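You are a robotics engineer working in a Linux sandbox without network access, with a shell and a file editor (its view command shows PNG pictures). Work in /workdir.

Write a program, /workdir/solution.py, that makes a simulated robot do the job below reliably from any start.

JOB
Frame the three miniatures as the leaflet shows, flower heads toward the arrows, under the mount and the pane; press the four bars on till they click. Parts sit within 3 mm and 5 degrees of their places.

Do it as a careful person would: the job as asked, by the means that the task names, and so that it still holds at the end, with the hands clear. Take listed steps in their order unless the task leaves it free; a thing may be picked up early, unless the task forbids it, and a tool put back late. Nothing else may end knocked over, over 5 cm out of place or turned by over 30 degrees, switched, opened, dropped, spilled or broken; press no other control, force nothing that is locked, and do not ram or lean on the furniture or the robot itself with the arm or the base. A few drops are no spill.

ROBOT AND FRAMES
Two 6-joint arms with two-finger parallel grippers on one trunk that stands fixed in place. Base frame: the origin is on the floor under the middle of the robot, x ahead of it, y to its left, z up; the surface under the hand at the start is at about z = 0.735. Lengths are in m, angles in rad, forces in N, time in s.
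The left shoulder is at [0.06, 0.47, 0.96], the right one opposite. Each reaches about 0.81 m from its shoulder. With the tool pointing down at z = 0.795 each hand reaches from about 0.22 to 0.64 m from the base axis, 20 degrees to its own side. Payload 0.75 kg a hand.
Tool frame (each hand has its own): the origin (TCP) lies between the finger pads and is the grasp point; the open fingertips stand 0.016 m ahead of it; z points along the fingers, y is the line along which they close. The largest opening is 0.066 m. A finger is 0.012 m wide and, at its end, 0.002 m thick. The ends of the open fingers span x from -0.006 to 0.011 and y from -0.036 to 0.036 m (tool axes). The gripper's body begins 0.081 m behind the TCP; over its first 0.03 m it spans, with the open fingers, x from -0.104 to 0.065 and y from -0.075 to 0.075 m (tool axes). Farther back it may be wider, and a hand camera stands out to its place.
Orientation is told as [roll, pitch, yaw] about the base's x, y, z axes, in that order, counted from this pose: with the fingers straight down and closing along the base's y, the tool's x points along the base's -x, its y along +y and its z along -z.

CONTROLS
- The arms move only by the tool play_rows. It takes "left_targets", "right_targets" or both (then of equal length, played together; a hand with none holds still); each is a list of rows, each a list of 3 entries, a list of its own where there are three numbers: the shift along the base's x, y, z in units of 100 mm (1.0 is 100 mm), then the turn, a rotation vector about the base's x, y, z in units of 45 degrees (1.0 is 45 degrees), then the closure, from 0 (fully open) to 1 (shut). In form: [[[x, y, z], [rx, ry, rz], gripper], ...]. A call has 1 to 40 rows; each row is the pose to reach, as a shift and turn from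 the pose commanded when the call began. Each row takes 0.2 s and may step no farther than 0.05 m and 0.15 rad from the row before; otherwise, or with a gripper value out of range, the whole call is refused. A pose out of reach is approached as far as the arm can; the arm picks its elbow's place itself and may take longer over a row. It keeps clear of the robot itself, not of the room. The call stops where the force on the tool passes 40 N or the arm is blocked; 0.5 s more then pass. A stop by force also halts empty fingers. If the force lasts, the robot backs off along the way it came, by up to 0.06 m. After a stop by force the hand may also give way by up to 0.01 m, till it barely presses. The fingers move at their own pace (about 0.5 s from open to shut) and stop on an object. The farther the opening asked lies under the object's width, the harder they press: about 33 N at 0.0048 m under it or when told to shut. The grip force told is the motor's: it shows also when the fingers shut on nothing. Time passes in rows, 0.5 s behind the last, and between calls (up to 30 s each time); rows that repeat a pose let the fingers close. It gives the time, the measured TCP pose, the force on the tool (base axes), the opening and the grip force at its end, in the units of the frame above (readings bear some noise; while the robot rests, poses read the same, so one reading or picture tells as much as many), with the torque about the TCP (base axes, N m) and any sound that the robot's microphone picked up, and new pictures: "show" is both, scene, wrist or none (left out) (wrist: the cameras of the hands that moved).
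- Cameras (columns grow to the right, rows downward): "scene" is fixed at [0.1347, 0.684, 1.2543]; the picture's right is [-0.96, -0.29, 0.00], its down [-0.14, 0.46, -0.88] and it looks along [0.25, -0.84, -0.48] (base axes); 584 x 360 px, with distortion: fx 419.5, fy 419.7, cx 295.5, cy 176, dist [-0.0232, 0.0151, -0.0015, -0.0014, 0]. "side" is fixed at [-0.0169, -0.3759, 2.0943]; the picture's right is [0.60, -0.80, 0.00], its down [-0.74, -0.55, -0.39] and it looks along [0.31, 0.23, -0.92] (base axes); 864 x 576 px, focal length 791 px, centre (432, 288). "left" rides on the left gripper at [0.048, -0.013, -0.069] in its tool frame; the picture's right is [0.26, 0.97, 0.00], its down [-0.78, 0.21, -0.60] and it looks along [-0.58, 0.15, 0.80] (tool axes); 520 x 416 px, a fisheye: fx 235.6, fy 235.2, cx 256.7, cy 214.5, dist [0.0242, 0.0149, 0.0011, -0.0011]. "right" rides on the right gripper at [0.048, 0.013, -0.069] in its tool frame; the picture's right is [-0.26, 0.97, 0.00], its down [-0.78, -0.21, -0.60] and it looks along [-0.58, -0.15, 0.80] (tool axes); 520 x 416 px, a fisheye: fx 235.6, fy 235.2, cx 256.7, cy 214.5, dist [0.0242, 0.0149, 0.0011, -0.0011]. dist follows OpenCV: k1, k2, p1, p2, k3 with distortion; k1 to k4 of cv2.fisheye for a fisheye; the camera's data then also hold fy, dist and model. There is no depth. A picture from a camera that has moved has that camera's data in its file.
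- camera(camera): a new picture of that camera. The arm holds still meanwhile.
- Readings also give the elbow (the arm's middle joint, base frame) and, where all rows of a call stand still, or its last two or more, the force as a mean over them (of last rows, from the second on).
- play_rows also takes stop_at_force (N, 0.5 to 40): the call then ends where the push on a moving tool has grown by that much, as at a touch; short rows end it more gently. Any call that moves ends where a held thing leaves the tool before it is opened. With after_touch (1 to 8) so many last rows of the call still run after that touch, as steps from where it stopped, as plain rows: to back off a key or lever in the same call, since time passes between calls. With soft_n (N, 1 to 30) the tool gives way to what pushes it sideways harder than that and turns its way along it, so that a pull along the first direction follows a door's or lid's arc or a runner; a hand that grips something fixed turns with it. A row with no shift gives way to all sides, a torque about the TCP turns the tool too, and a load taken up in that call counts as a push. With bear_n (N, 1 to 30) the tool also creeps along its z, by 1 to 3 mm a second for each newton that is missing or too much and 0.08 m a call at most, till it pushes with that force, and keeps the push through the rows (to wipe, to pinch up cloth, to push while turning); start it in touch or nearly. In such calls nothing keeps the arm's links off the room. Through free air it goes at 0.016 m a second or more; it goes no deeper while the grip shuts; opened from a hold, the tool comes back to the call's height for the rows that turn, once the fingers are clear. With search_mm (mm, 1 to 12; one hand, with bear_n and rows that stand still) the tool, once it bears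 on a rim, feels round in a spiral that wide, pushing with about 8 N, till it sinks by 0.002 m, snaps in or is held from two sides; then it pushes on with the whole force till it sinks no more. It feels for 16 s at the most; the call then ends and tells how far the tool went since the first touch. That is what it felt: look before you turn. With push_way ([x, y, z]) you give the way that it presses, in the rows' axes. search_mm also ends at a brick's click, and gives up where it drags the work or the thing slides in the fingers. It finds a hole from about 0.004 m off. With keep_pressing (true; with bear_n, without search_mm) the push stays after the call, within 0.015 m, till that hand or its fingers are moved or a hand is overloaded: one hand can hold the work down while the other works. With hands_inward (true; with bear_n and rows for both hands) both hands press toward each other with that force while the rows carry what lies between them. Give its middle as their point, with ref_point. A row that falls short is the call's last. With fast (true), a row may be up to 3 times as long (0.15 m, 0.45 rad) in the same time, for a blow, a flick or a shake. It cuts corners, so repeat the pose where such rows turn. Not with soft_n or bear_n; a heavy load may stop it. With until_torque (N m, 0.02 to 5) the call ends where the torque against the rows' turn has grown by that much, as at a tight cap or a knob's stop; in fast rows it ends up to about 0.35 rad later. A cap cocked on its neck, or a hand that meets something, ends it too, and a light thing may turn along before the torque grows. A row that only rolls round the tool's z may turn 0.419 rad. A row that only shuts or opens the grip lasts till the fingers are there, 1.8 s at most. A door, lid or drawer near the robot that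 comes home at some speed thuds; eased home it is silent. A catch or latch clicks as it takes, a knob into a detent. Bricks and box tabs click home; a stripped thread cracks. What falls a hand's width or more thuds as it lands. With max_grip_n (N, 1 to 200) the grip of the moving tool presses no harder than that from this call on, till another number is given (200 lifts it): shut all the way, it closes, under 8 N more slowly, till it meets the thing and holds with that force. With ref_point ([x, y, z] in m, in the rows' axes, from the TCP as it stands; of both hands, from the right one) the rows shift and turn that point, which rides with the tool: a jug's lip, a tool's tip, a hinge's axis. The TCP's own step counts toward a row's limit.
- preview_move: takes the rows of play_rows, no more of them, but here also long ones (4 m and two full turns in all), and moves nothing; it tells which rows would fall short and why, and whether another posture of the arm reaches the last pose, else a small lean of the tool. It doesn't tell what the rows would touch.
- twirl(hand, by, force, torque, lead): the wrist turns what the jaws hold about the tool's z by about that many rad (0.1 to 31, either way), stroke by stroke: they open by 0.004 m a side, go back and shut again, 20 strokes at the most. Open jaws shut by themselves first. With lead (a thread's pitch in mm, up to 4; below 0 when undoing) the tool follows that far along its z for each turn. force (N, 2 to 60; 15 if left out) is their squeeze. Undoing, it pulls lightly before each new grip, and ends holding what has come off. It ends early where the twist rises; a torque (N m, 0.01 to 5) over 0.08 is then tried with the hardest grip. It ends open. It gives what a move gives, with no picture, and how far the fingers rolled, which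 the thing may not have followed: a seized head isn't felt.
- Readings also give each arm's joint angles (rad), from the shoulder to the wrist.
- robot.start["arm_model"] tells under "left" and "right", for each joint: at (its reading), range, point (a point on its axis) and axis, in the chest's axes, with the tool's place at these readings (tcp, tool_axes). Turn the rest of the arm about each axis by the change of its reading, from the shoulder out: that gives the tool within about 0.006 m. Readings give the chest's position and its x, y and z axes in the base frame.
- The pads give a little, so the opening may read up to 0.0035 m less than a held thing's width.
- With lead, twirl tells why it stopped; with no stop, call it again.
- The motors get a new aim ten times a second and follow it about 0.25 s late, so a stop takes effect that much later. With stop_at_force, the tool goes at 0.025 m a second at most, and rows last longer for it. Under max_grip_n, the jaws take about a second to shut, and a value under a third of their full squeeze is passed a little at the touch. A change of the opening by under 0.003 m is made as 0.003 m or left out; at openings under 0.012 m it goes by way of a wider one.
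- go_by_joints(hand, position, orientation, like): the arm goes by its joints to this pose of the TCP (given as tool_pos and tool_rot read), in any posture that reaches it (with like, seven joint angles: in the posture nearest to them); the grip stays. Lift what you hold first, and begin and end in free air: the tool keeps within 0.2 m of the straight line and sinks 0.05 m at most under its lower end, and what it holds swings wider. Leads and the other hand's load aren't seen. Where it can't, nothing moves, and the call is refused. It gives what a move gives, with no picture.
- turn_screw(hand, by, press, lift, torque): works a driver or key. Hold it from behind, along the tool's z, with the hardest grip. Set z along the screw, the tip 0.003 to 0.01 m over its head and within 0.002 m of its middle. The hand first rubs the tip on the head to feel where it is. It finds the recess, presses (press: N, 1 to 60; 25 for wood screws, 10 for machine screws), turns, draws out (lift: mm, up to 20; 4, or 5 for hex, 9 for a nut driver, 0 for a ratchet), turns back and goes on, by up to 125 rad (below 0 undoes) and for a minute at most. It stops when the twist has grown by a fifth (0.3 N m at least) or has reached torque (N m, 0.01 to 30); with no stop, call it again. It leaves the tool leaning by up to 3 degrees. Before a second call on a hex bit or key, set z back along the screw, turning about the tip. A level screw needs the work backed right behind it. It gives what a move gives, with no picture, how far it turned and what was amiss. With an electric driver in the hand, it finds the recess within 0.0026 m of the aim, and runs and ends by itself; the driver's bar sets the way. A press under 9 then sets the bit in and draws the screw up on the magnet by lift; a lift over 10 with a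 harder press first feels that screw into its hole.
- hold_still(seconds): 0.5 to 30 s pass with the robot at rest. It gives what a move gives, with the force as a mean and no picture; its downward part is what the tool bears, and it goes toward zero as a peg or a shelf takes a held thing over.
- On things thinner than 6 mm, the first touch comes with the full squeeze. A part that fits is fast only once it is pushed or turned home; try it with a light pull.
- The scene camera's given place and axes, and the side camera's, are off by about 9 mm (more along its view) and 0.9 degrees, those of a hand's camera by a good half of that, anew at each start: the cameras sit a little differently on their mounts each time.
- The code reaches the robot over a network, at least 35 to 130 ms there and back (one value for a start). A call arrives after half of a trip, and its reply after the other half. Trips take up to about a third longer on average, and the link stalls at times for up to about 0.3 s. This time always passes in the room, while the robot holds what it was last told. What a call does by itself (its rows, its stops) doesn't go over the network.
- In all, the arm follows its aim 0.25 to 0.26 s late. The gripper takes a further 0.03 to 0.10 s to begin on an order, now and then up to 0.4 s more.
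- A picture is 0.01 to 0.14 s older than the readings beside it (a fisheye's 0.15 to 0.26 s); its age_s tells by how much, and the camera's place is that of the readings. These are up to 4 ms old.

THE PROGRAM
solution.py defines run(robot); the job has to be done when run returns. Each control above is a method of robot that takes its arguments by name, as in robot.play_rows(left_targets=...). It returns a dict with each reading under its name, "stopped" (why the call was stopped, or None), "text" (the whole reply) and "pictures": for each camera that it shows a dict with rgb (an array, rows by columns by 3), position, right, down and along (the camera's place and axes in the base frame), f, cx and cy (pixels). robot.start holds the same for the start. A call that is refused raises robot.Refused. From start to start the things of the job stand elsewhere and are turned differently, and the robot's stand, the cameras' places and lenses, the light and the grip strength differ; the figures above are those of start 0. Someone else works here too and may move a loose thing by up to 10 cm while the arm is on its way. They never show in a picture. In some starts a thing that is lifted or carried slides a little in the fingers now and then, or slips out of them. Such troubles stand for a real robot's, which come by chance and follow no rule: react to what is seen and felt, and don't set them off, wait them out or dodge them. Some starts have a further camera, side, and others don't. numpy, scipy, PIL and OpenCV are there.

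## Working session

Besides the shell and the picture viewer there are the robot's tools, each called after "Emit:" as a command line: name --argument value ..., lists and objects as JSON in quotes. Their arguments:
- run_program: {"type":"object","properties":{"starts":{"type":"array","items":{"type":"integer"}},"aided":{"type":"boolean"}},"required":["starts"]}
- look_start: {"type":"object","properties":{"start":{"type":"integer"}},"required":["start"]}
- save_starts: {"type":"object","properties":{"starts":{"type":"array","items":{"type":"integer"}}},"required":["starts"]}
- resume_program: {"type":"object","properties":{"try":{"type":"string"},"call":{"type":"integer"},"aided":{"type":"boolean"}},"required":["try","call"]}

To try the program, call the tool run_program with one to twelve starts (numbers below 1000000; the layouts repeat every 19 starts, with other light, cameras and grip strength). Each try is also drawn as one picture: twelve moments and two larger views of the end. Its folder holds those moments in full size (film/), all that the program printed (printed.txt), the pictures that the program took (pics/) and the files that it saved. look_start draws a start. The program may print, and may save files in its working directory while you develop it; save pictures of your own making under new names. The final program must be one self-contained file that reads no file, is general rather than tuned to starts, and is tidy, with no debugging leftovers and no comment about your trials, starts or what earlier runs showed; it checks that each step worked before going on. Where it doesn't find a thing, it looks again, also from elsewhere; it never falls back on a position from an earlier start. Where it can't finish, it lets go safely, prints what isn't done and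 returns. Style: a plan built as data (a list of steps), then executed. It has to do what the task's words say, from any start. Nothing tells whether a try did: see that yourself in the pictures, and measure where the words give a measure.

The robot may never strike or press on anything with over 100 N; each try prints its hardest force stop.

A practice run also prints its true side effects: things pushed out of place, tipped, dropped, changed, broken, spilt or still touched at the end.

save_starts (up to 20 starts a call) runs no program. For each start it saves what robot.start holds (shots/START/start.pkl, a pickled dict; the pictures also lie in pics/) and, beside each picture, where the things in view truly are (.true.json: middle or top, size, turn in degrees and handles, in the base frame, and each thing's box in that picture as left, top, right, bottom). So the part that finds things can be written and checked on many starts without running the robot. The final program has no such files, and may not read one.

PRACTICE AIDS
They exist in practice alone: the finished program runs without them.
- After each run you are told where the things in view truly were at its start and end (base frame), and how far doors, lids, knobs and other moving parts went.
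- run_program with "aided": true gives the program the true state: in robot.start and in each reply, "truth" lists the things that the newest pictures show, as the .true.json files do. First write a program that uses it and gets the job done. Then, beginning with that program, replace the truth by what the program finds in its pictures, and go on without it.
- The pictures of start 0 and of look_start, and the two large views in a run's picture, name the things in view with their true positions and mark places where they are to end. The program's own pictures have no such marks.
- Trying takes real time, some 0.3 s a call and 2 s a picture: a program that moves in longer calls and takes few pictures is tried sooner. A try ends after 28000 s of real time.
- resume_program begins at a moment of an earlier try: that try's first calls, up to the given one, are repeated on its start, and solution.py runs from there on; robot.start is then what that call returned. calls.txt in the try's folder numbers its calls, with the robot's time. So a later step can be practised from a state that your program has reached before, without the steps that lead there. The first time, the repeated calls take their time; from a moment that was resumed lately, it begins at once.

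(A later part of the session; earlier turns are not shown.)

```bash
cd /workdir; cat src/c_track.py src/d_arm.py
```

```text
# ---------------------------------------------------------------- fitting shapes to a hand camera's picture

@dataclass
class Fit:
    """A shape's pose in the camera, what the picture tells about it, and how much of it was found.

    `share` is the part of the edges in sight that was found, `crosswise` that of those across its length.
    """
    pose: np.ndarray
    information: np.ndarray
    found: int
    share: float
    crosswise: float
    error: float

    @property
    def merit(self):
        return self.found * self.share * (1.5 - self.error)

    def offset(self, other):
        """About how many pixels the edges of the shape at another pose lie from the fitted ones."""
        step = six_of(inv(other) @ self.pose)
        return np.sqrt(step @ self.information @ step / max(self.found, 1))


def camera_pose(picture):
    return pose(picture["position"], squared_up(np.array([picture["right"], picture["down"], picture["along"]]).T))


class Lens:
    """A hand's fisheye camera: its projection and its place in the tool's frame."""

    def __init__(self, picture, tool):
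        self.focal = np.array([picture["f"], picture.get("fy", picture["f"])])
        self.centre = np.array([picture["cx"], picture["cy"]])
        self.bend = np.r_[np.asarray(picture["dist"])[3::-1], 1.0]
        self.nominal = self.mount = inv(tool) @ camera_pose(picture)
        height, width = picture["rgb"].shape[:2]
        grid = np.stack(np.meshgrid(np.arange(width), np.arange(height)), -1)
        radius = norm(grid - self.centre, axis=2)
        lit = cv2.blur(picture["rgb"].max(2), (5, 5)) > 20
        self.circle = radius < np.percentile(radius[lit], 99.9) - 5
        self.circle[:2] = self.circle[-2:] = self.circle[:, :2] = self.circle[:, -2:] = False
        self.all_rays = self.rays(grid).astype(np.float32)
        self.masks = {}

    def project(self, points):
        off_axis = np.hypot(points[..., 0], points[..., 1])
        angle = np.arctan2(off_axis, points[..., 2])
        scale = angle * np.polyval(self.bend, angle ** 2) / np.maximum(off_axis, 1e-12)
        return points[..., :2] * scale[..., None] * self.focal + self.centre

    def rays(self, pixels):
        bent = (np.asarray(pixels, float) - self.centre) / self.focal
        angle = length = norm(bent, axis=-1, keepdims=True)
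        for _ in range(6):
            angle = length / np.polyval(self.bend, angle ** 2)
        return np.concatenate([unit(bent) * np.sin(angle), np.cos(angle)], -1)

    def calibrate(self, rgb, opening):
        """Finds where the camera truly sits from the fingers' outlines. Tells whether they were found."""
        tool = inv(self.nominal)
        fit = View(self, rgb).fit(fingers_shape(opening), tool, spread([4, 4, 9], 0.4, self.nominal), least=6)
        if fit.share > 0.7:
            self.mount, self.masks = inv(fit.pose), {}
        return fit.share > 0.7

    def covered(self, corners, margin):
        """The pixels behind the convex hull of some points, given in the camera's frame."""
        planes = ConvexHull(np.vstack([np.zeros(3), unit(corners)])).equations
        planes = planes[np.abs(planes[:, 3]) < 1e-9, :3].astype(np.float32)
        inside = np.full(self.circle.shape, len(planes) > 0)
        for plane in planes:
            inside &= self.all_rays @ plane < margin / self.focal[0]
        return inside

    def beside_fingers(self, opening):
        key = round(opening / (0.4 * MM))
        if key not in self.masks:
            solids = [(solid + Y_AXIS * key * 0.2 * MM) * [1, side, 1] for solid in FINGER_SOLIDS for side in (-1, 1)]
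            hidden = [self.covered(carry(inv(self.mount), solid), 3) for solid in solids + [PALM_SOLID]]
            self.masks[key] = self.circle & ~np.any(hidden, 0)
        return self.masks[key]


class View:
    """One picture of a hand camera. With an opening given, the fingers are masked."""

    def __init__(self, lens, rgb, opening=None):
        self.lens, self.project = lens, lens.project
        self.rgb = rgb.astype(np.float32)
        self.clear = lens.circle if opening is None else lens.beside_fingers(opening)
        self.logs = np.log(cv2.GaussianBlur(self.rgb, (0, 0), 0.8) + 10)
        self.slopes = None

    def shows(self, pixels):
        height, width = self.clear.shape
        at = np.rint(pixels).astype(int)
        return self.clear[at[..., 1].clip(0, height - 1), at[..., 0].clip(0, width - 1)]

    def colours(self, pixels):
        pixels = pixels.astype(np.float32)
        return cv2.remap(self.rgb, pixels, None, cv2.INTER_CUBIC, borderMode=cv2.BORDER_REPLICATE)

    def logs_at(self, pixels):
        return cv2.remap(self.logs, pixels.astype(np.float32), None, cv2.INTER_LINEAR, borderMode=cv2.BORDER_REPLICATE)

    def rates(self, at, points):
        """Pixels of the points of a thing at the pose `at`, and their rates with its small motions."""
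        seen = carry(at, points)
        pixels = self.project(seen)
        by_shift = np.stack([self.project(seen + 1e-5 * axis) - pixels for axis in at[:3, :3].T], -1) / 1e-5
        return pixels, np.concatenate([by_shift, np.cross(points[:, None], by_shift)], -1)

    def edges(self, shape, at, hiders):
        """The samples in sight: indices, pixels, normals onto their faces, colour steps and weights.

        The faint edges of glass count only where the ground behind them is plain.
        """
        eye = inv(at)[:3, 3]
        to_eye = eye - shape.points
        walled = (to_eye * shape.outward).sum(1) > 0
        contrast = np.where(walled[:, None], shape.crease, shape.outline)
        pixels, rates = self.rates(at, shape.points)
        tangent, outward, down = ((rates[..., :3] @ way[..., None])[..., 0]
                                  for way in (shape.along, shape.outward, -shape.face))
        normal = unit(tangent[:, ::-1] * [1, -1])
        normal *= -np.sign((normal * outward).sum(1, keepdims=True))
        wall = np.abs((down * normal).sum(1)) * shape.drop
        keep = contrast.any(1) & self.shows(pixels) & ((unit(to_eye) * shape.face).sum(1) > 0.1)
        keep &= ~(walled & (wall > 0.4) & (wall < 2.0))
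        index = np.flatnonzero(keep)
        index = index[~shape.hides(eye, shape.points[index] + 0.1 * MM * unit(to_eye[index]), -0.02 * MM)]
        for other, other_at in hiders:
            into = inv(other_at) @ at
            spots, margin = shape.points[index], 0.8 * MM
            if shape.glassy:
                spots, margin = spots + 5 * (spots - eye), 3 * MM
            hidden = partial(other.hides, carry(into, eye), carry(into, spots))
            index = index[~hidden(margin) | (other.plain and hidden(-2.5 * MM))]
        weight = np.minimum(1, norm(tangent[index], axis=1) * shape.spacing[index] / 4)
        return index, pixels[index], normal[index], contrast[index], weight

    def steps(self, pixels, normal, contrast, reach, least):
        """Offsets and strengths of the three best colour steps across each sample."""
        across = np.arange(-reach - 2, reach + 2.01, 0.5)
        line = pixels[:, None] + normal[:, None] * across[:, None]
        beside = 1.2 * (normal[:, ::-1] * [1, -1])[:, None]
        colour = sum(self.colours(line + side * beside) for side in (-1, 0, 1)) / 3
        colour = colour ** 2 / (2 * colour.mean(1, keepdims=True) + 10)
        rise = 2 * gaussian_filter1d((colour * unit(contrast)[:, None]).sum(2), 1.2, axis=1, order=1, mode="nearest")
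        before, here, after = rise[:, 3:-5], rise[:, 4:-4], rise[:, 5:-3]
        peak = (here > before) & (here >= after) & (here > least) & self.shows(line[:, 4:-4])
        offset = across[4:-4] + 0.25 * (before - after) / np.minimum(before - 2 * here + after, -1e-6)
        best = np.argsort(-(here * peak), 1)[:, :3]
        return np.take_along_axis(offset, best, 1), np.take_along_axis(here * peak, best, 1)

    def refine(self, shape, at, expected, doubt, hiders=(), reaches=(5, 3, 2), least=3.0):
        """Moves the shape onto the edges near it, weighed against where it was expected."""
        prior = inv(doubt)
        for reach in reaches:
            index, pixels, normal, contrast, weight = self.edges(shape, at, hiders)
            if len(index) < 8:
                return Fit(at, np.zeros((6, 6)), 0, 0.0, 0.0, 9.0)
            offsets, strength = self.steps(pixels, normal, contrast, reach, least)
            trust = np.minimum(strength / (4 * least), 1) * np.sqrt(strength / (strength[:, :1] + 1e-6))
            for scale in reach * np.array([0.6, 0.4, 0.3, 0.25]):
                now, rates = self.rates(at, shape.points[index])
                rows = (normal[:, None] @ rates)[:, 0]
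                misses = offsets - ((now - pixels) * normal).sum(1, keepdims=True)
                votes = trust / (1 + (misses / scale) ** 2) ** 2
                miss = np.take_along_axis(misses, votes.argmax(1)[:, None], 1)[:, 0]
                pull = rows.T * (weight * votes.max(1)) / (0.6 + scale / 2) ** 2
                information = pull @ rows
                step = np.linalg.solve(information + prior, pull @ miss - prior @ six_of(inv(expected) @ at))
                at = at @ motion(step)
        good = (np.abs(miss) < 1) & (votes.max(1) > 0.02)
        error = float(np.sqrt(np.mean(miss[good] ** 2))) if good.any() else 9.0
        found, across = weight[good].sum(), weight * (np.abs(shape.along[index, 0]) < 0.5)
        return Fit(at, information, int(found), found / weight.sum(), (across[good].sum() + 3) / (across.sum() + 3), error)

    def guesses(self, shape, at, doubt, hiders, least, count=5):
        """The poses within the doubt that match the picture's coarse edges best."""
        index, pixels, normal, contrast, _ = self.edges(shape, at, hiders)
        if len(index) < 8:
            return []
        some = np.unique(np.linspace(0, len(index) - 1, 160).astype(int))
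        pixels, normal, contrast = pixels[some], normal[some], contrast[some]
        rates = self.rates(at, shape.points[index[some]])[1]
        root = np.linalg.cholesky(doubt)
        _, sizes, ways = np.linalg.svd((rates @ root).reshape(-1, 6), full_matrices=False)
        sizes /= np.sqrt(len(some))
        if sizes[0] < 1.5:
            return []
        if self.slopes is None:
            soft = cv2.GaussianBlur(self.rgb, (0, 0), 1.5)
            self.slopes = np.concatenate(np.gradient(soft, axis=(1, 0)), 2) * self.clear[..., None]
        trials = int(np.clip(3 * np.prod(np.maximum(1, 1.5 * sizes)), 200, 12000))
        draws = 1.25 * np.random.default_rng(0).standard_normal((trials, 6)) * (sizes > 1.2)
        moves = draws @ ways @ root.T
        spots = np.rint(pixels + np.einsum("nij,mj->mni", rates, moves)).astype(int)
        height, width = self.clear.shape
        wanted = (normal[:, :, None] * unit(contrast)[:, None]).reshape(-1, 6).astype(np.float32)
        slopes = self.slopes[spots[..., 1].clip(0, height - 1), spots[..., 0].clip(0, width - 1)]
        score = np.tanh(np.einsum("mnk,nk->mn", slopes, wanted) / (2.5 * least)).mean(1) - 0.004 * (draws ** 2).sum(1)
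        chosen = []
        for k in np.argsort(-score)[:60]:
            if all(norm((draws[k] - draws[j]) * sizes) > 4 for j in chosen):
                chosen.append(k)
        return [at @ motion(moves[k]) for k in chosen[:count]]

    def fit(self, shape, expected, doubt, hiders=(), least=3.0, start=None):
        """The best fit of a shape that is expected at a pose in the camera, with a covariance."""
        if start is None:
            starts = [expected] + self.guesses(shape, expected, doubt, hiders, least)
            fits = [self.refine(shape, at, expected, doubt, hiders, least=least) for at in starts]
            start = max(fits, key=lambda fit: fit.merit).pose
        return self.refine(shape, start, expected, doubt, hiders, (2, 2), least)

    def likenesses(self, shape, at, hiders):
        """The samples in sight, and how well the picture agrees with each."""
        index, pixels, normal, contrast, _ = self.edges(shape, at, hiders)
        if not len(index):
            return index, np.zeros(0)
        inner, outer = self.logs_at(np.stack([pixels + 2.5 * normal, pixels - 2.5 * normal]))
        return index, shape.likeness(inner - outer, contrast)

    def sides(self, shape, at, hiders):
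        """How well the picture agrees with the edges that face -u, +u, -v and +v, and with all of them."""
        index, likeness = self.likenesses(shape, at, hiders)
        groups = [likeness[shape.outward[index] @ way > 0.9] for way in (-X_AXIS, X_AXIS, -Y_AXIS, Y_AXIS)]
        return np.array([np.median(group) if len(group) > 3 else 0.0 for group in groups + [likeness]])

    def ends(self, shape, at, axis):
        """Just short of both ends of a shape, and just past them: 1 if its edges show, -1 if not, 0 if out of sight."""
        verdicts = []
        for shift, way in itertools.product((0, 22 * MM), (-axis, axis)):
            index, likeness = self.likenesses(shape, at @ pose(shift * way), ())
            last = (shape.points[index] @ way + 18 * MM > shape.size @ axis) & (np.abs(shape.along[index] @ way) > 0.5)
            verdicts.append(0 if last.sum() < 3 else 1 if np.median(likeness[last]) > 0.45 else -1)
        return verdicts[:2], verdicts[2:]

    def surface(self, at, *ranges):
        """A lattice of points on a thing, and the logarithms of their colours."""
        points = lattice(*ranges).reshape(-1, 3)
        return points, self.logs_at(self.project(carry(at, points))[None])[0]

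    def ink(self, at, half):
        """Points on a white square, and the hues printed there."""
        side = np.linspace(-half, half, 21)
        points, logs = self.surface(at, side, side, [0.0])
        ink = logs - logs[logs.sum(1) >= np.percentile(logs.sum(1), 70)].mean(0)
        return points, ink - ink.mean(1, keepdims=True)

    def scan(self, shape, camera, rest, yaws, low, high, count=6):
        """The poses that match best, of a shape that lies in some place and turn on a part of the table."""
        step = np.clip(shape.size[:2].max() / 10, 2.5 * MM, 4 * MM)
        cells = np.ceil((high - low) / step / 8).astype(int)
        coarse, fine = (np.stack(np.meshgrid(*(start + (np.arange(n * split) + 0.5) * step * 8 / split
                                               for start, n in zip(low, cells)), [0.0]), -1)[:, :, 0]
                        for split in (1, 8))
        logs = np.where(self.clear[..., None], self.logs, np.nan)
        into, to_eye = inv(camera), (camera[:3, 3] - fine).astype(np.float32)

        def chart(point):
            pixels = cv2.resize(self.project(carry(into, coarse + point)).astype(np.float32), tuple(cells * 8))
            return cv2.remap(logs, pixels, None, cv2.INTER_NEAREST, borderMode=cv2.BORDER_REPLICATE)

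        some = np.unique(np.linspace(0, len(shape.points) - 1, 40).astype(int))
        scores = np.zeros((len(yaws), *fine.shape[:2]), np.float32)
        for score, yaw in zip(scores, yaws):
            at = flat(0, 0, 0, yaw) @ rest
            for k, point, outward in zip(some, carry(at, shape.points[some]), shape.outward[some] @ at[:3, :3].T):
                rise = chart(point - 0.8 * step * outward) - chart(point + 0.8 * step * outward)
                likeness = shape.likeness(rise, shape.outline[k])
                if (shape.crease[k] != shape.outline[k]).any():
                    walled = to_eye @ outward.astype(np.float32) > point @ outward
                    likeness = np.where(walled, shape.likeness(rise, shape.crease[k]), likeness)
                score += cv2.patchNaNs(likeness.astype(np.float32), 0)
        best, poses = scores.max(0), []
        for _ in range(count):
            cell = np.unravel_index(best.argmax(), best.shape)
            poses.append(flat(*fine[cell], yaws[scores[:, cell[0], cell[1]].argmax()]) @ rest)
            best[norm(fine - fine[cell], axis=2) < 5 * step] = -np.inf
        return poses
# ---------------------------------------------------------------- the arms

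FULL_OPENING = 66 * MM
POINTING_DOWN = np.diag([-1.0, 1.0, -1.0])
JOINTS = [0, 1, 3, 4, 5, 6]


def leaning_down(yaw, lean=0.0):
    """The tool's axes with the fingers down, turned about the vertical and leant about the closing line."""
    return turn(Z_AXIS * yaw) @ turn(Y_AXIS * lean) @ POINTING_DOWN


def heading(tool):
    return np.arctan2(-tool[0, 1], tool[1, 1])


class Chain:
    """An arm's kinematics, as its readings have them."""

    def __init__(self, start, side):
        model, chest = start["arm_model"][side], np.array(start["chest position"])
        self.home = np.array(model["at"])[JOINTS]
        self.pivots = np.array(model["point"])[JOINTS] + chest
        self.axes = unit(np.array(model["axis"])[JOINTS])
        self.ranges = np.array(model["range"])[JOINTS]
        self.tool = pose(model["tcp"] + chest, squared_up(np.array(model["tool_axes"]).T))
        self.shoulder, self.hand_length = self.pivots[1], norm(self.pivots[4] - self.tool[:3, 3])

    def wrist(self, tool):
        return tool[..., :3, 3] - self.hand_length * tool[..., :3, 2]

    def posture(self, tool):
        """Rough joint angles for a tool that points about down."""
        x, y, _ = self.wrist(tool) - self.shoulder
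        bearing, way = np.arctan2(y, x), np.sign(self.axes[0, 2])
        return np.array([way * bearing, 0.75, 1.45, 0, 0.95, way * wrapped(bearing - heading(tool))])

    def room(self, angles):
        """How far the joints stand from their nearest stop."""
        return np.minimum(angles - self.ranges[:, 0], self.ranges[:, 1] - angles).min()

    def forward(self, angles):
        """The tool's pose, and the rates of its place and turn (base axes) with the joints."""
        link, pivots, axes = np.eye(4), [], []
        for pivot, axis, angle in zip(self.pivots, self.axes, angles - self.home):
            pivots.append(carry(link, pivot))
            axes.append(link[:3, :3] @ axis)
            swing = turn(axis * angle)
            link = link @ pose(pivot - swing @ pivot, swing)
        tool = link @ self.tool
        return tool, np.vstack([np.cross(axes, tool[:3, 3] - pivots).T, np.transpose(axes)])

    def levers(self, angles):
        """The levers of the hand's weight about the joints."""
        tool, rates = self.forward(angles)
        return np.cross(rates[3:].T, tool[:3, 2])[:, 2] * self.hand_length / 2 - rates[2]

    def inverse(self, goal, angles):
        for _ in range(25):
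            tool, rates = self.forward(angles)
            step = np.linalg.solve(rates.T @ rates + 1e-6 * np.eye(6), rates.T @ gap(tool, goal))
            angles = angles + step / max(1, np.abs(step).max() / 0.4)
            if np.abs(step).max() < 1e-4:
                break
        return angles


class Arm:
    """Moves one arm in terms of its joints' readings, making up for their sag and friction.

    A joint trails its command by an amount that depends on its lever and on the way it slides. A small Kalman
    filter learns the rest: an offset of the commanded pose, each joint's local sag and each joint's friction.
    """
    SAG = np.array([0, -53, -19, -75, -20, 0]) * 1e-3
    FRICTION = np.array([2.8, 8.8, 6.7, 2, 3, 2.3]) * 1e-3
    FRICTION_BY_LEVER = np.array([0, 23.3, 0, 0, 0, 0]) * 1e-3
    LOCAL_DOUBT = np.diag((np.array([1.5, 3, 2.5, 1.5, 1.5, 1.5]) * 1e-3) ** 2)

    def __init__(self, robot, side):
        self.robot, self.side = robot, side
        self.chain = Chain(robot.start, side)
        self.closure, self.snaps = 0.0, 0
        self.take(robot.start)
        self.aim = self.chain.forward(self.angles + 0.77 * self.SAG * self.chain.levers(self.angles))[0]
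        self.learnt = np.zeros(18)
        self.doubt = block_diag(spread(0.7, 0.15), self.LOCAL_DOUBT, np.diag((0.15 * self.FRICTION) ** 2))

    def take(self, reply):
        axes = Rotation.from_euler("xyz", reply[f"{self.side}_tool_rot"]).as_matrix() @ POINTING_DOWN
        self.read = pose(reply[f"{self.side}_tool_pos"], axes)
        self.angles = self.chain.inverse(self.read, np.array(reply[f"{self.side}_joint angles"])[JOINTS])
        self.opening = reply[f"{self.side}_grip_width"]
        self.snaps += "snap" in reply["text"]
        self.reply = reply

    def trail(self, angles, ways):
        """How far the joints trail while they slide these ways, and the rates of that with the learnt values."""
        (tool, rates), levers = self.chain.forward(angles), self.chain.levers(angles)
        rows = np.hstack([-np.linalg.solve(rates, block_diag(np.eye(3), tool[:3, :3])), np.eye(6), np.diag(ways)])
        return self.SAG * levers + ways * (self.FRICTION + self.FRICTION_BY_LEVER * abs(levers)) + rows @ self.learnt, rows

    def play(self, aims):
        """Commands the poses one after another, with rows between them. Tells whether all were played."""
        rows, last = [], self.aim
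        for aim in aims:
            step = gap(last, aim)
            count = int(max(norm(step[:3]) / 0.045, norm(step[3:]) / 0.14)) + 1
            rows += [moved(last, step * k / count) for k in range(1, count + 1)]
            last = aim
        for first in range(0, len(rows), 40):
            batch = rows[first:first + 40]
            steps = [gap(self.aim, row) for row in batch]
            targets = [[list(step[:3] * 10), list(step[3:] / (45 * DEG)), self.closure] for step in steps]
            self.take(self.robot.play_rows(**{f"{self.side}_targets": targets}))
            self.aim = batch[-1]
            if self.reply["stopped"] or "out of reach" in self.reply["text"]:
                self.aim, self.learnt[:6] = self.read, 0
                self.doubt[:6, :6] += spread(8, 1)
                return False
        return True

    def learn(self, ways, swing):
        """Learns from the joints that slid. After a wide swing they come to rest anywhere within their friction."""
        trail, rows = self.trail(self.angles, ways)
        surprise, slid = self.chain.inverse(self.aim, self.angles) - self.angles - trail, abs(ways) > 0.9
        by_tool = inv(self.chain.forward(self.angles)[1])
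        noise = by_tool @ spread(0.55, 0.1) @ by_tool.T + np.diag((0.7e-3 + min(swing / 0.05, 1) * self.FRICTION) ** 2)
        gain = self.doubt @ rows[slid].T @ inv((rows @ self.doubt @ rows.T + noise)[slid][:, slid])
        self.learnt += gain @ surprise[slid]
        self.doubt -= gain @ rows[slid] @ self.doubt

    def follow(self, path, free=True):
        """Runs through joint angles, a row each. In free air it learns from where it comes to rest."""
        swing, aims = abs(path[-1] - self.angles).max(), []
        kept = np.exp(-0.04 - swing / 0.25)
        self.learnt[6:12] *= kept
        fade(self.doubt, slice(6, 12), kept, self.LOCAL_DOUBT)
        for last, angles in zip([self.angles] + path[:-1], path):
            ways = np.clip((angles - last) / 2e-4, -1, 1)
            aims.append(self.chain.forward(angles + self.trail(angles, ways)[0])[0])
        arrived = self.play(aims + aims[-1:])
        if arrived and free:
            self.learn(ways, swing)
        return arrived
```

```bash
cd /workdir; cat src/e_scene.py src/f_things.py
```

```text
# ---------------------------------------------------------------- what is known about the scene

TABLE = 0.735
TRUNK = trunk_shape()


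@dataclass(eq=False)
class Thing:
    """A thing and its pose: in the base frame, or in the frame of the hand or thing that holds it.

    `rest` is its pose when it lies over the base's origin, `slack` how far its height and tilts may differ
    from that, and `turns` the yaws to look for, with a `sketch` in place of its shape if it has one. To be known
    in a picture, the share `whole` of its edges has to be in sight, and the share `sure` of these has to be
    found. To be followed, `enough` have to be.
    """
    name: str
    shape: Shape
    rest: np.ndarray = None
    slack: tuple = (0.3, 0.1, 0.1)
    turns: tuple = (-180, 0)
    whole: float = 0.8
    sure: float = 0.6
    enough: float = 0.55
    least: float = 3.0
    sketch: Shape = None
    pose: np.ndarray = None
    holder: object = None
    slot: slice = None
    lost_at: np.ndarray = None
    losses: int = 0
    seated: bool = False
    upsets = ()

    def now(self):
        return self.holder.now() @ self.pose if self.holder else self.pose

    def error_rates(self):
        return np.eye(6)

    @property
    def framed(self):
        return isinstance(self.holder, Thing) and not self.holder.shape.plain

    @property
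    def sought(self):
        """The shape that is looked for in pictures."""
        return self.shape

    def back_in_place(self):
        """Whether it lies where it was missed."""
        return self.lost_at is not None and norm(gap(self.lost_at, self.now())[:3]) < 8 * MM

    def lying(self, shift_mm, yaw_deg):
        """The covariance of the pose of the thing, lying about a place and a yaw."""
        height, roll, pitch = self.slack
        return spread([shift_mm, shift_mm, height], [roll, pitch, yaw_deg], inv(pose(axes=self.rest[:3, :3])))

    def recognised(self, view, fit, sides):
        """The thing's pose in the camera if it is what its shape was fitted to, otherwise None."""
        past = [view.ends(self.shape, fit.pose, axis)[1] for axis in (X_AXIS, Y_AXIS)]
        alike = (sides[:4] > 0.55).sum() >= 3 if self.shape.plain or self.shape.glassy else sides[4] > 0.72
        return fit.pose if alike and np.max(past) < 1 else None

    def confirmed(self, view, fit):
        """Whether the fit to a close picture bears out that the thing lies where it is thought to."""
        return fit.crosswise > 0.5


class Scene:
    """A Kalman filter over the things' poses and over the errors of the arms' readings."""

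    def __init__(self):
        self.doubt = np.zeros((0, 0))
        self.things, self.hands = [], []
        self.spanned = np.zeros((0, 3))

    def enrol(self, doubt):
        self.doubt = block_diag(self.doubt, doubt)
        return slice(len(self.doubt) - len(doubt), len(self.doubt))

    def put(self, thing, at, doubt, holder=None):
        """Sets a thing's pose anew, whatever was known of it before."""
        if thing not in self.things:
            self.things.append(thing)
        thing.pose, thing.holder, thing.slot = at, holder, thing.slot or self.enrol(doubt)
        self.doubt[thing.slot] = self.doubt[:, thing.slot] = 0
        self.loosen(thing, doubt)

    def forget(self, thing):
        self.things = self.besides(thing)

    def loosen(self, thing, doubt):
        self.doubt[thing.slot, thing.slot] += doubt

    def sight(self, hand, thing):
        """A thing's pose in a hand's camera, and the rates of that pose with the filter's values."""
        rates = np.zeros((6, len(self.doubt)))
        at = thing.now()
        for body, sign in ((thing, 1), (hand, -1)):
            while body:
                rates[:, body.slot] += sign * adjoint(inv(at) @ body.now()) @ body.error_rates()
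                body = body.holder
        return inv(hand.camera()) @ at, rates

    def knows(self, *things):
        return all(thing in self.things and (not isinstance(thing.holder, Thing) or self.knows(thing.holder))
                   for thing in things)

    def located(self, *things):
        """Whether it is known where the things are, be it upright or fallen over."""
        return all(any(map(self.knows, (thing, *thing.upsets))) for thing in things)

    def inside(self, points):
        """How far points lie inside the area that the things span, which is all that is known of the table."""
        return np.minimum(points - self.spanned.min(0), self.spanned.max(0) - points)[..., :2].min(-1)

    def besides(self, *things):
        return [other for other in self.things if other not in things]

    def hiders(self, hand, thing):
        into = inv(hand.camera())
        return [(other.shape, into @ other.now()) for other in self.besides(thing)
                if not other.shape.glassy and other.shape.plain <= thing.shape.glassy]

    def match(self, hand, view, thing, extra=0, start=None):
        """Fits a thing to a picture. Gives the fit, and a function that takes it into the filter."""
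        expected, rates = self.sight(hand, thing)
        doubt = rates @ self.doubt @ rates.T + spread(0.15, 0.1) + extra
        fit = view.fit(thing.sought, expected, doubt, self.hiders(hand, thing), thing.least, start)

        def accept():
            self.loosen(thing, extra)
            gain = self.doubt @ rates.T @ inv(doubt)
            self.doubt -= gain @ (doubt - inv(inv(doubt) + fit.information)) @ gain.T
            self.doubt = (self.doubt + self.doubt.T) / 2
            self.correct(gain @ six_of(inv(expected) @ fit.pose))
        return fit, accept

    def correct(self, change):
        for thing in self.things:
            thing.pose = thing.pose @ motion(change[thing.slot])
        for hand in self.hands:
            hand.errors += change[hand.slot]
            self.doubt[hand.slot, hand.slot][:6, :6] += np.eye(6) * (0.04 * norm(change[hand.slot][:6])) ** 2

    def track(self, hand, view, thing, leeway=None):
        """Takes a picture of a thing into the filter, with some leeway if that fits better. Gives the fit, if any.

        The pictures of a held thing are all alike, so they count only where they show a change: for a short
        thing at both of its ends, since one of them alone is easily mistaken.
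        """
        fit, accept = self.match(hand, view, thing)
        if leeway is not None:
            wide, accept_wide = self.match(hand, view, thing, leeway)
            if wide.merit > 1.13 * fit.merit + 1:
                fit, accept = wide, accept_wide
        if fit.found < 10 or fit.share < thing.enough:
            return None
        if thing.holder is not hand:
            accept()
        elif fit.offset(self.sight(hand, thing)[0]) > 0.35 and (fit.crosswise > 0.7 or thing.shape.size[0] > 0.05):
            doubt = self.doubt[thing.slot, thing.slot].copy()
            accept()
            self.put(thing, thing.pose, doubt, hand)
        return fit

    def discover(self, hand, view, thing, low, high, masked, askew=False, frame=None):
        """Searches a picture for a thing on a part of the table, or on the frame. Tells whether it was found.

        A thing that lies askew may be higher than usual, and lean on something.
        """
        lean = spread([0, 0, 8], [*np.minimum(15, 0.8 / thing.shape.size[1::-1]), 0]) * askew
        camera, free, fits, thing.holder = hand.camera(), copy.copy(view), [], frame
        rest, into = (flat(0, 0, TABLE + 23 * MM), inv(frame.now())) if frame else (thing.rest, np.eye(4))
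        for other in masked:
            if thing not in (other, other.holder) and len(other.shape.points) and other.shape.plain <= thing.shape.plain:
                hull = carry(inv(camera) @ other.now(), other.shape.hull)
                free.clear = free.clear & ~view.lens.covered(hull, 4 * other.shape.plain)
        yaws = np.arange(*np.array(thing.turns) * DEG, min(8 * DEG, 4.5 * MM / thing.shape.size[0]))
        for at in free.scan(thing.sketch or thing.sought, camera, rest, yaws, low, high):
            self.put(thing, into @ at, thing.lying(6, 4) + lean, frame)
            fit = self.match(hand, view, thing)[0]
            whole = free.shows(view.project(carry(fit.pose, thing.sought.points))).mean()
            if whole > thing.whole and fit.share > thing.sure:
                fits.append((fit, view.sides(thing.sought, fit.pose, self.hiders(hand, thing))))
        for fit, sides in sorted(fits, key=lambda pair: -pair[0].merit):
            at = thing.recognised(view, fit, sides)
            if at is not None:
                seen = camera @ at
                self.put(thing, into @ flat(*seen[:2, 3], 0, yaw_of(seen)) @ rest, thing.lying(100, 30) + lean, frame)
                self.match(hand, view, thing, start=at)[1]()
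                return True
        self.forget(thing)
        return False


class Hand:
    """An arm with its camera, and where its tool truly is.

    The errors of its readings are six joint offsets, a shift of the shoulder, and a small rest
    at the tool that changes as the arm moves.
    """
    REST = spread(0.6, 0.25)
    holder = None

    def __init__(self, robot, scene, side):
        self.robot, self.scene, self.side = robot, scene, side
        self.arm = Arm(robot, side)
        self.chain = self.arm.chain
        self.lens = Lens(robot.start["pictures"][side], self.arm.read)
        self.calibrated = self.lens.calibrate(robot.start["pictures"][side]["rgb"], self.arm.opening)
        self.errors = np.zeros(15)
        self.slot = scene.enrol(block_diag(np.diag((np.r_[20, 8, 8, 30, 35, 55, 3, 3, 3] * 1e-3) ** 2), self.REST))
        self.last_look, self.camera_gap, self.shunned = self.arm.read, np.zeros(3), []
        scene.hands.append(self)

    def now(self):
        tool = self.chain.forward(self.arm.angles + self.errors[:6])[0]
        return pose(self.errors[6:9]) @ tool @ motion(self.errors[9:])

    def camera(self):
        return self.now() @ self.lens.mount

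    def error_rates(self):
        tool, rates = self.chain.forward(self.arm.angles + self.errors[:6])
        return np.hstack([np.kron(np.eye(2), tool[:3, :3].T) @ np.hstack([rates, np.eye(6, 3)]), np.eye(6)])

    def angles_for(self, goal, near=None):
        near = self.arm.angles if near is None else near
        goal = pose(-self.errors[6:9]) @ goal @ inv(motion(self.errors[9:]))
        return self.chain.inverse(goal, near + self.errors[:6]) - self.errors[:6]

    def can_take(self, goal, opening):
        """Whether the tool can stand at this pose, with the joints clear of their stops and the hand of the trunk."""
        angles = self.angles_for(goal, self.chain.posture(goal))
        tool = pose(self.errors[6:9]) @ self.chain.forward(angles + self.errors[:6])[0]
        gripper = carry(self.chain.forward(angles)[0], np.vstack(gripper_points(opening)))
        return (norm(gap(tool, goal)[:3]) < 5 * MM and self.chain.room(angles) > 0.02 and angles[4] > 0.25
                and TRUNK.distance(gripper).min() > 6 * MM)

    def load(self):
        return next((thing for thing in self.scene.things if thing.holder is self), None)

    def bulk(self):
        """Points on the gripper and on what it holds, in the tool's frame."""
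        load = self.load()
        return np.vstack([*gripper_points(FULL_OPENING), *([carry(load.pose, load.shape.hull)] if load else [])])

    def picture(self):
        """Takes a picture: anew, and with new readings, if the arm seems to have crept since it was last read."""
        for _ in range(3):
            reply, last_gap = self.robot.camera(camera=self.side), self.camera_gap
            picture = reply["pictures"][self.side]
            self.arm.snaps += "snap" in reply["text"]
            self.camera_gap = gap(self.arm.read @ self.lens.nominal, camera_pose(picture))[:3]
            if norm(self.camera_gap - last_gap) < 0.5 * MM:
                break
            self.arm.take(self.robot.hold_still(seconds=0.5))
        return self.view_of(picture)

    def view_of(self, picture):
        step = gap(self.last_look, self.arm.read)
        kept = np.exp(-0.01 - norm(step[:3]) / 0.3 - norm(step[3:]) / 1.5)
        self.errors[9:] *= kept
        fade(self.scene.doubt, slice(self.slot.stop - 6, self.slot.stop), kept, self.REST)
        self.last_look = self.arm.read
        self.calibrated = self.calibrated or self.lens.calibrate(picture["rgb"], self.arm.opening)
        return View(self.lens, picture["rgb"], self.arm.opening)
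# ---------------------------------------------------------------- the things of the job

LEANS = np.arange(-20, 36, 5) * DEG
HALF_TURN = flat(0, 0, 0, np.pi)


def opening_for(width):
    return min(width + 12 * MM, FULL_OPENING)


def leaning_grips(holds):
    """The tool's poses in a thing's frame, and how awkward each is.

    Each hold has an awkwardness, a yaw, an offset along the jaws and a height for the fingertips.
    """
    grips, costs = [], []
    for (cost, yaw, offset, tips), flip, lean in itertools.product(holds, (0, np.pi), LEANS):
        axes = leaning_down(yaw + flip, lean)
        place = carry(flat(0, 0, 0, yaw), [offset, 0, tips + 5 * MM * abs(np.sin(lean))])
        grips.append(pose(place - axes @ FINGERTIPS, axes))
        costs.append(cost + (lean / (20 * DEG if lean > 0 else 10 * DEG)) ** 2)
    return np.array(grips), np.array(costs)


class Leaflet(Thing):
    def hues(self, view, at):
        """For each window of the drawing from above, how much it shows of each flower's hue."""
        inks = [view.ink(at @ pose(window), 5 * MM)[1].mean(0) for window in DRAWN_WINDOWS]
        return np.array(inks) @ np.array(list(FLOWER_HUES.values())).T

    def recognised(self, view, fit, sides):
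        index, likeness = view.likenesses(self.shape, fit.pose, ())
        drawn = self.shape.outline @ DARK > 0
        found = (likeness[drawn[index]] > 0.7).sum() / drawn.sum()
        return fit.pose if fit.error < 0.36 and sides[2] > 0.5 and found > 0.7 else None


@dataclass(eq=False)
class Part(Thing):
    """A thing that goes into the frame.

    `seats` are its places there, `rims` the heights above them of what it has to slip past, and `proud` is how
    far above them it is let go. It is `seated` once it was seen there, and `fast` once it is in for good:
    from then on it counts as a piece of the frame, to which it adds the shape `inlaid`.
    """
    inlaid: Shape = None
    seats: tuple = ()
    rims: tuple = ()
    proud: float = 0.0
    fast: bool = False
    stands = ()
    rolls = (0,)

    def holds(self):
        """Where the jaws may close on it."""
        raise NotImplementedError

    def confirmed(self, view, fit):
        return self.framed or max(view.ends(self.shape, fit.pose, X_AXIS)[1]) < 1

    def misfit(self, target):
        """How far its lower corners lie from a target's: the most sideways, the least and the most in height."""
        offsets = carry(inv(target) @ self.now(), self.shape.corners) - self.shape.corners
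        return np.abs(offsets[:, :2]).max(), offsets[:, 2].min(), offsets[:, 2].max()

    def corners_held(self):
        return carry(self.pose, self.shape.corners)

    def rolled(self, grips, roll):
        """Grips turned about the part's length, with the lower fingertip about as high as before."""
        return pose(Z_AXIS * abs(np.sin(roll)) * (self.opening / 2 - 4 * MM), turn(X_AXIS * roll)) @ grips

    @property
    def width(self):
        return 2 * self.shape.size[1]

    @property
    def opening(self):
        return opening_for(self.width)


class Miniature(Part):
    stands = MINIATURE_STANDS

    def holds(self):
        deep = [((offset / 8) ** 2, yaw, offset * MM, 1.2 * MM) for yaw in (0, np.pi / 2) for offset in (-6, -3, 0, 3, 6)]
        return deep + [(20, yaw, 0, 3.5 * MM) for yaw in (0, np.pi / 2)]

    def recognised(self, view, fit, sides):
        points, ink = view.ink(fit.pose @ pose(self.shape.size * Z_AXIS), 18 * MM)
        heads = {colour: np.maximum(ink @ hue - 0.6 * norm(ink, axis=1), 0) for colour, hue in FLOWER_HUES.items()}
        colour = max(heads, key=lambda colour: heads[colour].sum())
        if (sides > 0.6).sum() < 4 or not self.name.startswith(colour) or heads[colour].mean() < 0.006:
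            return None
        u, v, _ = heads[colour] @ points
        return fit.pose @ flat(0, 0, 0, np.round(np.arctan2(-u, v) / (90 * DEG)) * 90 * DEG)

    def confirmed(self, view, fit):
        if not view.shows(view.project(carry(fit.pose, 0.8 * self.shape.hull))).all():
            return True
        at = self.recognised(view, fit, np.ones(5))
        return at is not None and np.allclose(at, fit.pose)


class Sheet(Part):
    stands = SHEET_STANDS

    @property
    def sought(self):
        return self.inlaid if self.inlaid and self.seated else self.shape

    def holds(self):
        """The fingertips reach below it: below the pane only so far that it is inside the rim when they meet the mount."""
        deep = [(abs(notch) / 40 + (offset / 8) ** 2, 0, (notch + offset) * MM, -(self.proud or 3 * MM))
                for notch in (-60, 0, 60) for offset in (-6, -3, 0, 3, 6)]
        return deep + [(12 + abs(notch) / 3, 0, notch * MM, 0) for notch in (-60, 0, 60)]


class Bar(Part):
    rolls = np.arange(-15, 16, 5) * DEG

    @property
    def sought(self):
        return self.inlaid if self.framed or isinstance(self.holder, Hand) else self.shape

    def holds(self):
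        farthest = 0.7 * self.shape.size[0] - 12 * MM
        return [((offset / (0.6 * self.shape.size[0])) ** 2, 0, offset, 3 * MM)
                for offset in np.linspace(-farthest, farthest, 7)]

    def recognised(self, view, fit, sides):
        flanked = sides[2:4].min() > 0.25 and sides[2:4].max() > 0.85 and sides[4] > 0.78
        return fit.pose if flanked and view.ends(self.sought, fit.pose, X_AXIS) == ([1, 1], [-1, -1]) else None

    def confirmed(self, view, fit):
        short_of, past = view.ends(self.shape, fit.pose, X_AXIS)
        return self.framed or min(short_of) >= 0 >= max(past)


@dataclass(eq=False)
class Upset(Part):
    """A part as it lies when it has fallen over.

    `tips` are the turns that take it past its balance, and `grasps` the holds from which they can be made.
    """
    original: Part = None
    tips: tuple = ()
    grasps: tuple = ()

    def holds(self):
        return self.grasps


class BlankMiniature(Upset):
    def recognised(self, view, fit, sides):
        side = np.linspace(-17 * MM, 17 * MM, 21)
        logs = view.surface(fit.pose, side, side, self.shape.size[2:])[1]
        return fit.pose if (sides > 0.6).sum() >= 4 and logs.std(0).max() < 0.04 and np.ptp(logs.mean(0)) < 0.3 else None


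class FallenBar(Upset):
    """A bar on its back, with the sockets up, or on its side, with the gilt strip toward +v."""
    rolls = Bar.rolls

    def marks(self, view, at, v, z):
        """What the middle line of a face shows: gilt, wood with both sockets, bare wood or none of these."""
        length = self.shape.size[0]
        points, logs = view.surface(at, np.arange(4 * MM - length, length - 4 * MM, MM), [v], [z])
        light, socket = logs.mean(1), 85 * MM if length > 0.1 else 15 * MM
        depth = np.median(light) - max(light[abs(points[:, 0] - u) < 5 * MM].min() for u in (-socket, socket))
        redder, yellower = np.median(-np.diff(logs), 0)
        return None if redder < 0.08 else "gilt" if yellower > 1.2 * redder else "sockets" if depth > 0.12 else "wood"

    def recognised(self, view, fit, sides):
        _, half, height = self.shape.size
        facing = np.sign(inv(fit.pose)[1, 3])
        top, wall = self.marks(view, fit.pose, 0, height), self.marks(view, fit.pose, facing * half, height / 2)
        marked = top == ("sockets" if 2 * half > height else "wood")
        goes_on = self.shape.size[0] < 0.1 and max(view.ends(self.shape, fit.pose, X_AXIS)[1]) > 0
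        if not marked or goes_on or sides[4] < 0.55 or not view.shows(view.project(carry(fit.pose, self.shape.hull))).all():
            return None
        return fit.pose if (wall == "gilt") == (facing > 0) else fit.pose @ HALF_TURN

    def confirmed(self, view, fit):
        return True


def upsets_of(part):
    """The ways in which a miniature or a bar may lie after a fall."""
    def upset(kind, shape, tips, grasps, **more):
        return kind(f"fallen {part.name}", shape, part.rest, part.slack, original=part, tips=tips, grasps=grasps, **more)

    def either_way(degrees, *axes):
        return [way * degrees * DEG * axis for way in (-1, 1) for axis in axes]

    if isinstance(part, Miniature):
        grasps = [(0, yaw, offset, 1.2 * MM) for yaw in (0, np.pi / 2) for offset in (-12 * MM, 12 * MM)]
        return [upset(BlankMiniature, part.shape, either_way(108, X_AXIS, Y_AXIS), grasps, turns=part.turns, sure=0.7)]
    length = part.shape.size[0]
    fallen = partial(upset, FallenBar, sketch=fallen_bar_sketch(length / MM), whole=0.4, sure=0.5, enough=0.4)
    tips = either_way(84, X_AXIS) if length > 0.1 else either_way(118, Y_AXIS)
    return [fallen(fallen_bar_shape(length / MM, 10.2, 13.2), tips, [(0, 0, u * length, 3 * MM) for u in (-0.5, 0.5)]),
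            fallen(fallen_bar_shape(length / MM, 6.6, 20.4), [48 * DEG * X_AXIS],
                   [(abs(u), 0, u * length, 13 * MM) for u in (-0.3, 0, 0.3)])]


class Kit:
    """Everything that lies on the table."""

    def __init__(self):
        def lying(height):
            return flat(0, 0, TABLE + height * MM)

        def either_way(*seats):
            return tuple(seat @ flip for seat in seats for flip in (np.eye(4), HALF_TURN))

        self.table = Thing("table", table_shape(), lying(0))
        self.trunk = Thing("trunk", TRUNK, np.eye(4))
        self.frame = Thing("frame", frame_shape(), lying(0), turns=(-150, -30), whole=0.7, sure=0.85, enough=0.65)
        self.leaflet = Leaflet("leaflet", leaflet_shape(), lying(1) @ pose(axes=turn(X_AXIS * 75.5 * DEG)), (1, 1, 0.2),
                               (-105, -75), whole=0.6, sure=0.7)
        self.boards = [Thing(f"{which} board", board_shape(), lying(0), whole=0.7, sure=0.8) for which in ("one", "other")]
        self.miniatures = [Miniature(f"{colour} miniature", miniature_shape(), lying(7), (7, 3, 3), (-135, -45),
                                     sure=0.75, inlaid=miniature_shape(True), rims=(5.6 * MM,))
                           for colour in FLOWER_HUES]
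        self.mount = Sheet("mount", mount_shape(), lying(9), (7, 3, 2), sure=0.75, enough=0.5,
                           inlaid=mount_shape(True), seats=either_way(flat(0, 0, 19.8 * MM)), rims=(5.2 * MM,))
        self.pane = Sheet("pane", pane_shape(), lying(9), (7, 3, 2), sure=0.5, enough=0.5, least=1.0,
                          seats=either_way(flat(0, 0, 21.8 * MM)), rims=(3.2 * MM,), proud=2 * MM)
        long_seats = either_way(*(flat(0, v * MM, 25 * MM) for v in (37, -37)))
        short_seats = either_way(*(flat(u * MM, 0, 25 * MM, np.pi / 2) for u in (102, -102)))
        self.long_bars = [Bar(f"{which} long bar", bar_shape(112.4), lying(3), (4, 8, 2), enough=0.45, seats=long_seats,
                              inlaid=bar_shape(112.4, True), rims=(6 * MM,), proud=1.5 * MM)
                          for which in ("first", "second")]
        self.short_bars = [Bar(f"{which} short bar", bar_shape(26), lying(3), (4, 8, 8), whole=0.9, enough=0.45,
                               seats=short_seats, inlaid=bar_shape(26, True), rims=(12.6 * MM, 6 * MM), proud=1.5 * MM)
                           for which in ("first", "second")]
        self.walls = [Thing("wall", fallen_bar_shape(half, 8, 25), pose=flat(u * MM, v * MM, 0, yaw), holder=self.frame)
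                      for half, u, v, yaw in ((113, 0, 39, 0), (113, 0, -39, 0), (48, 104, 0, np.pi / 2), (48, -104, 0, np.pi / 2))]
        self.pictures_spot = None
        self.bars = self.long_bars + self.short_bars
        self.parts = [self.mount, *self.miniatures, *self.bars, self.pane]
        for part in self.miniatures + self.bars:
            part.upsets = upsets_of(part)
        self.upsets = [upset for part in self.parts for upset in part.upsets]

    def loose_parts(self):
        return [part for part in self.parts if not part.seated]
```

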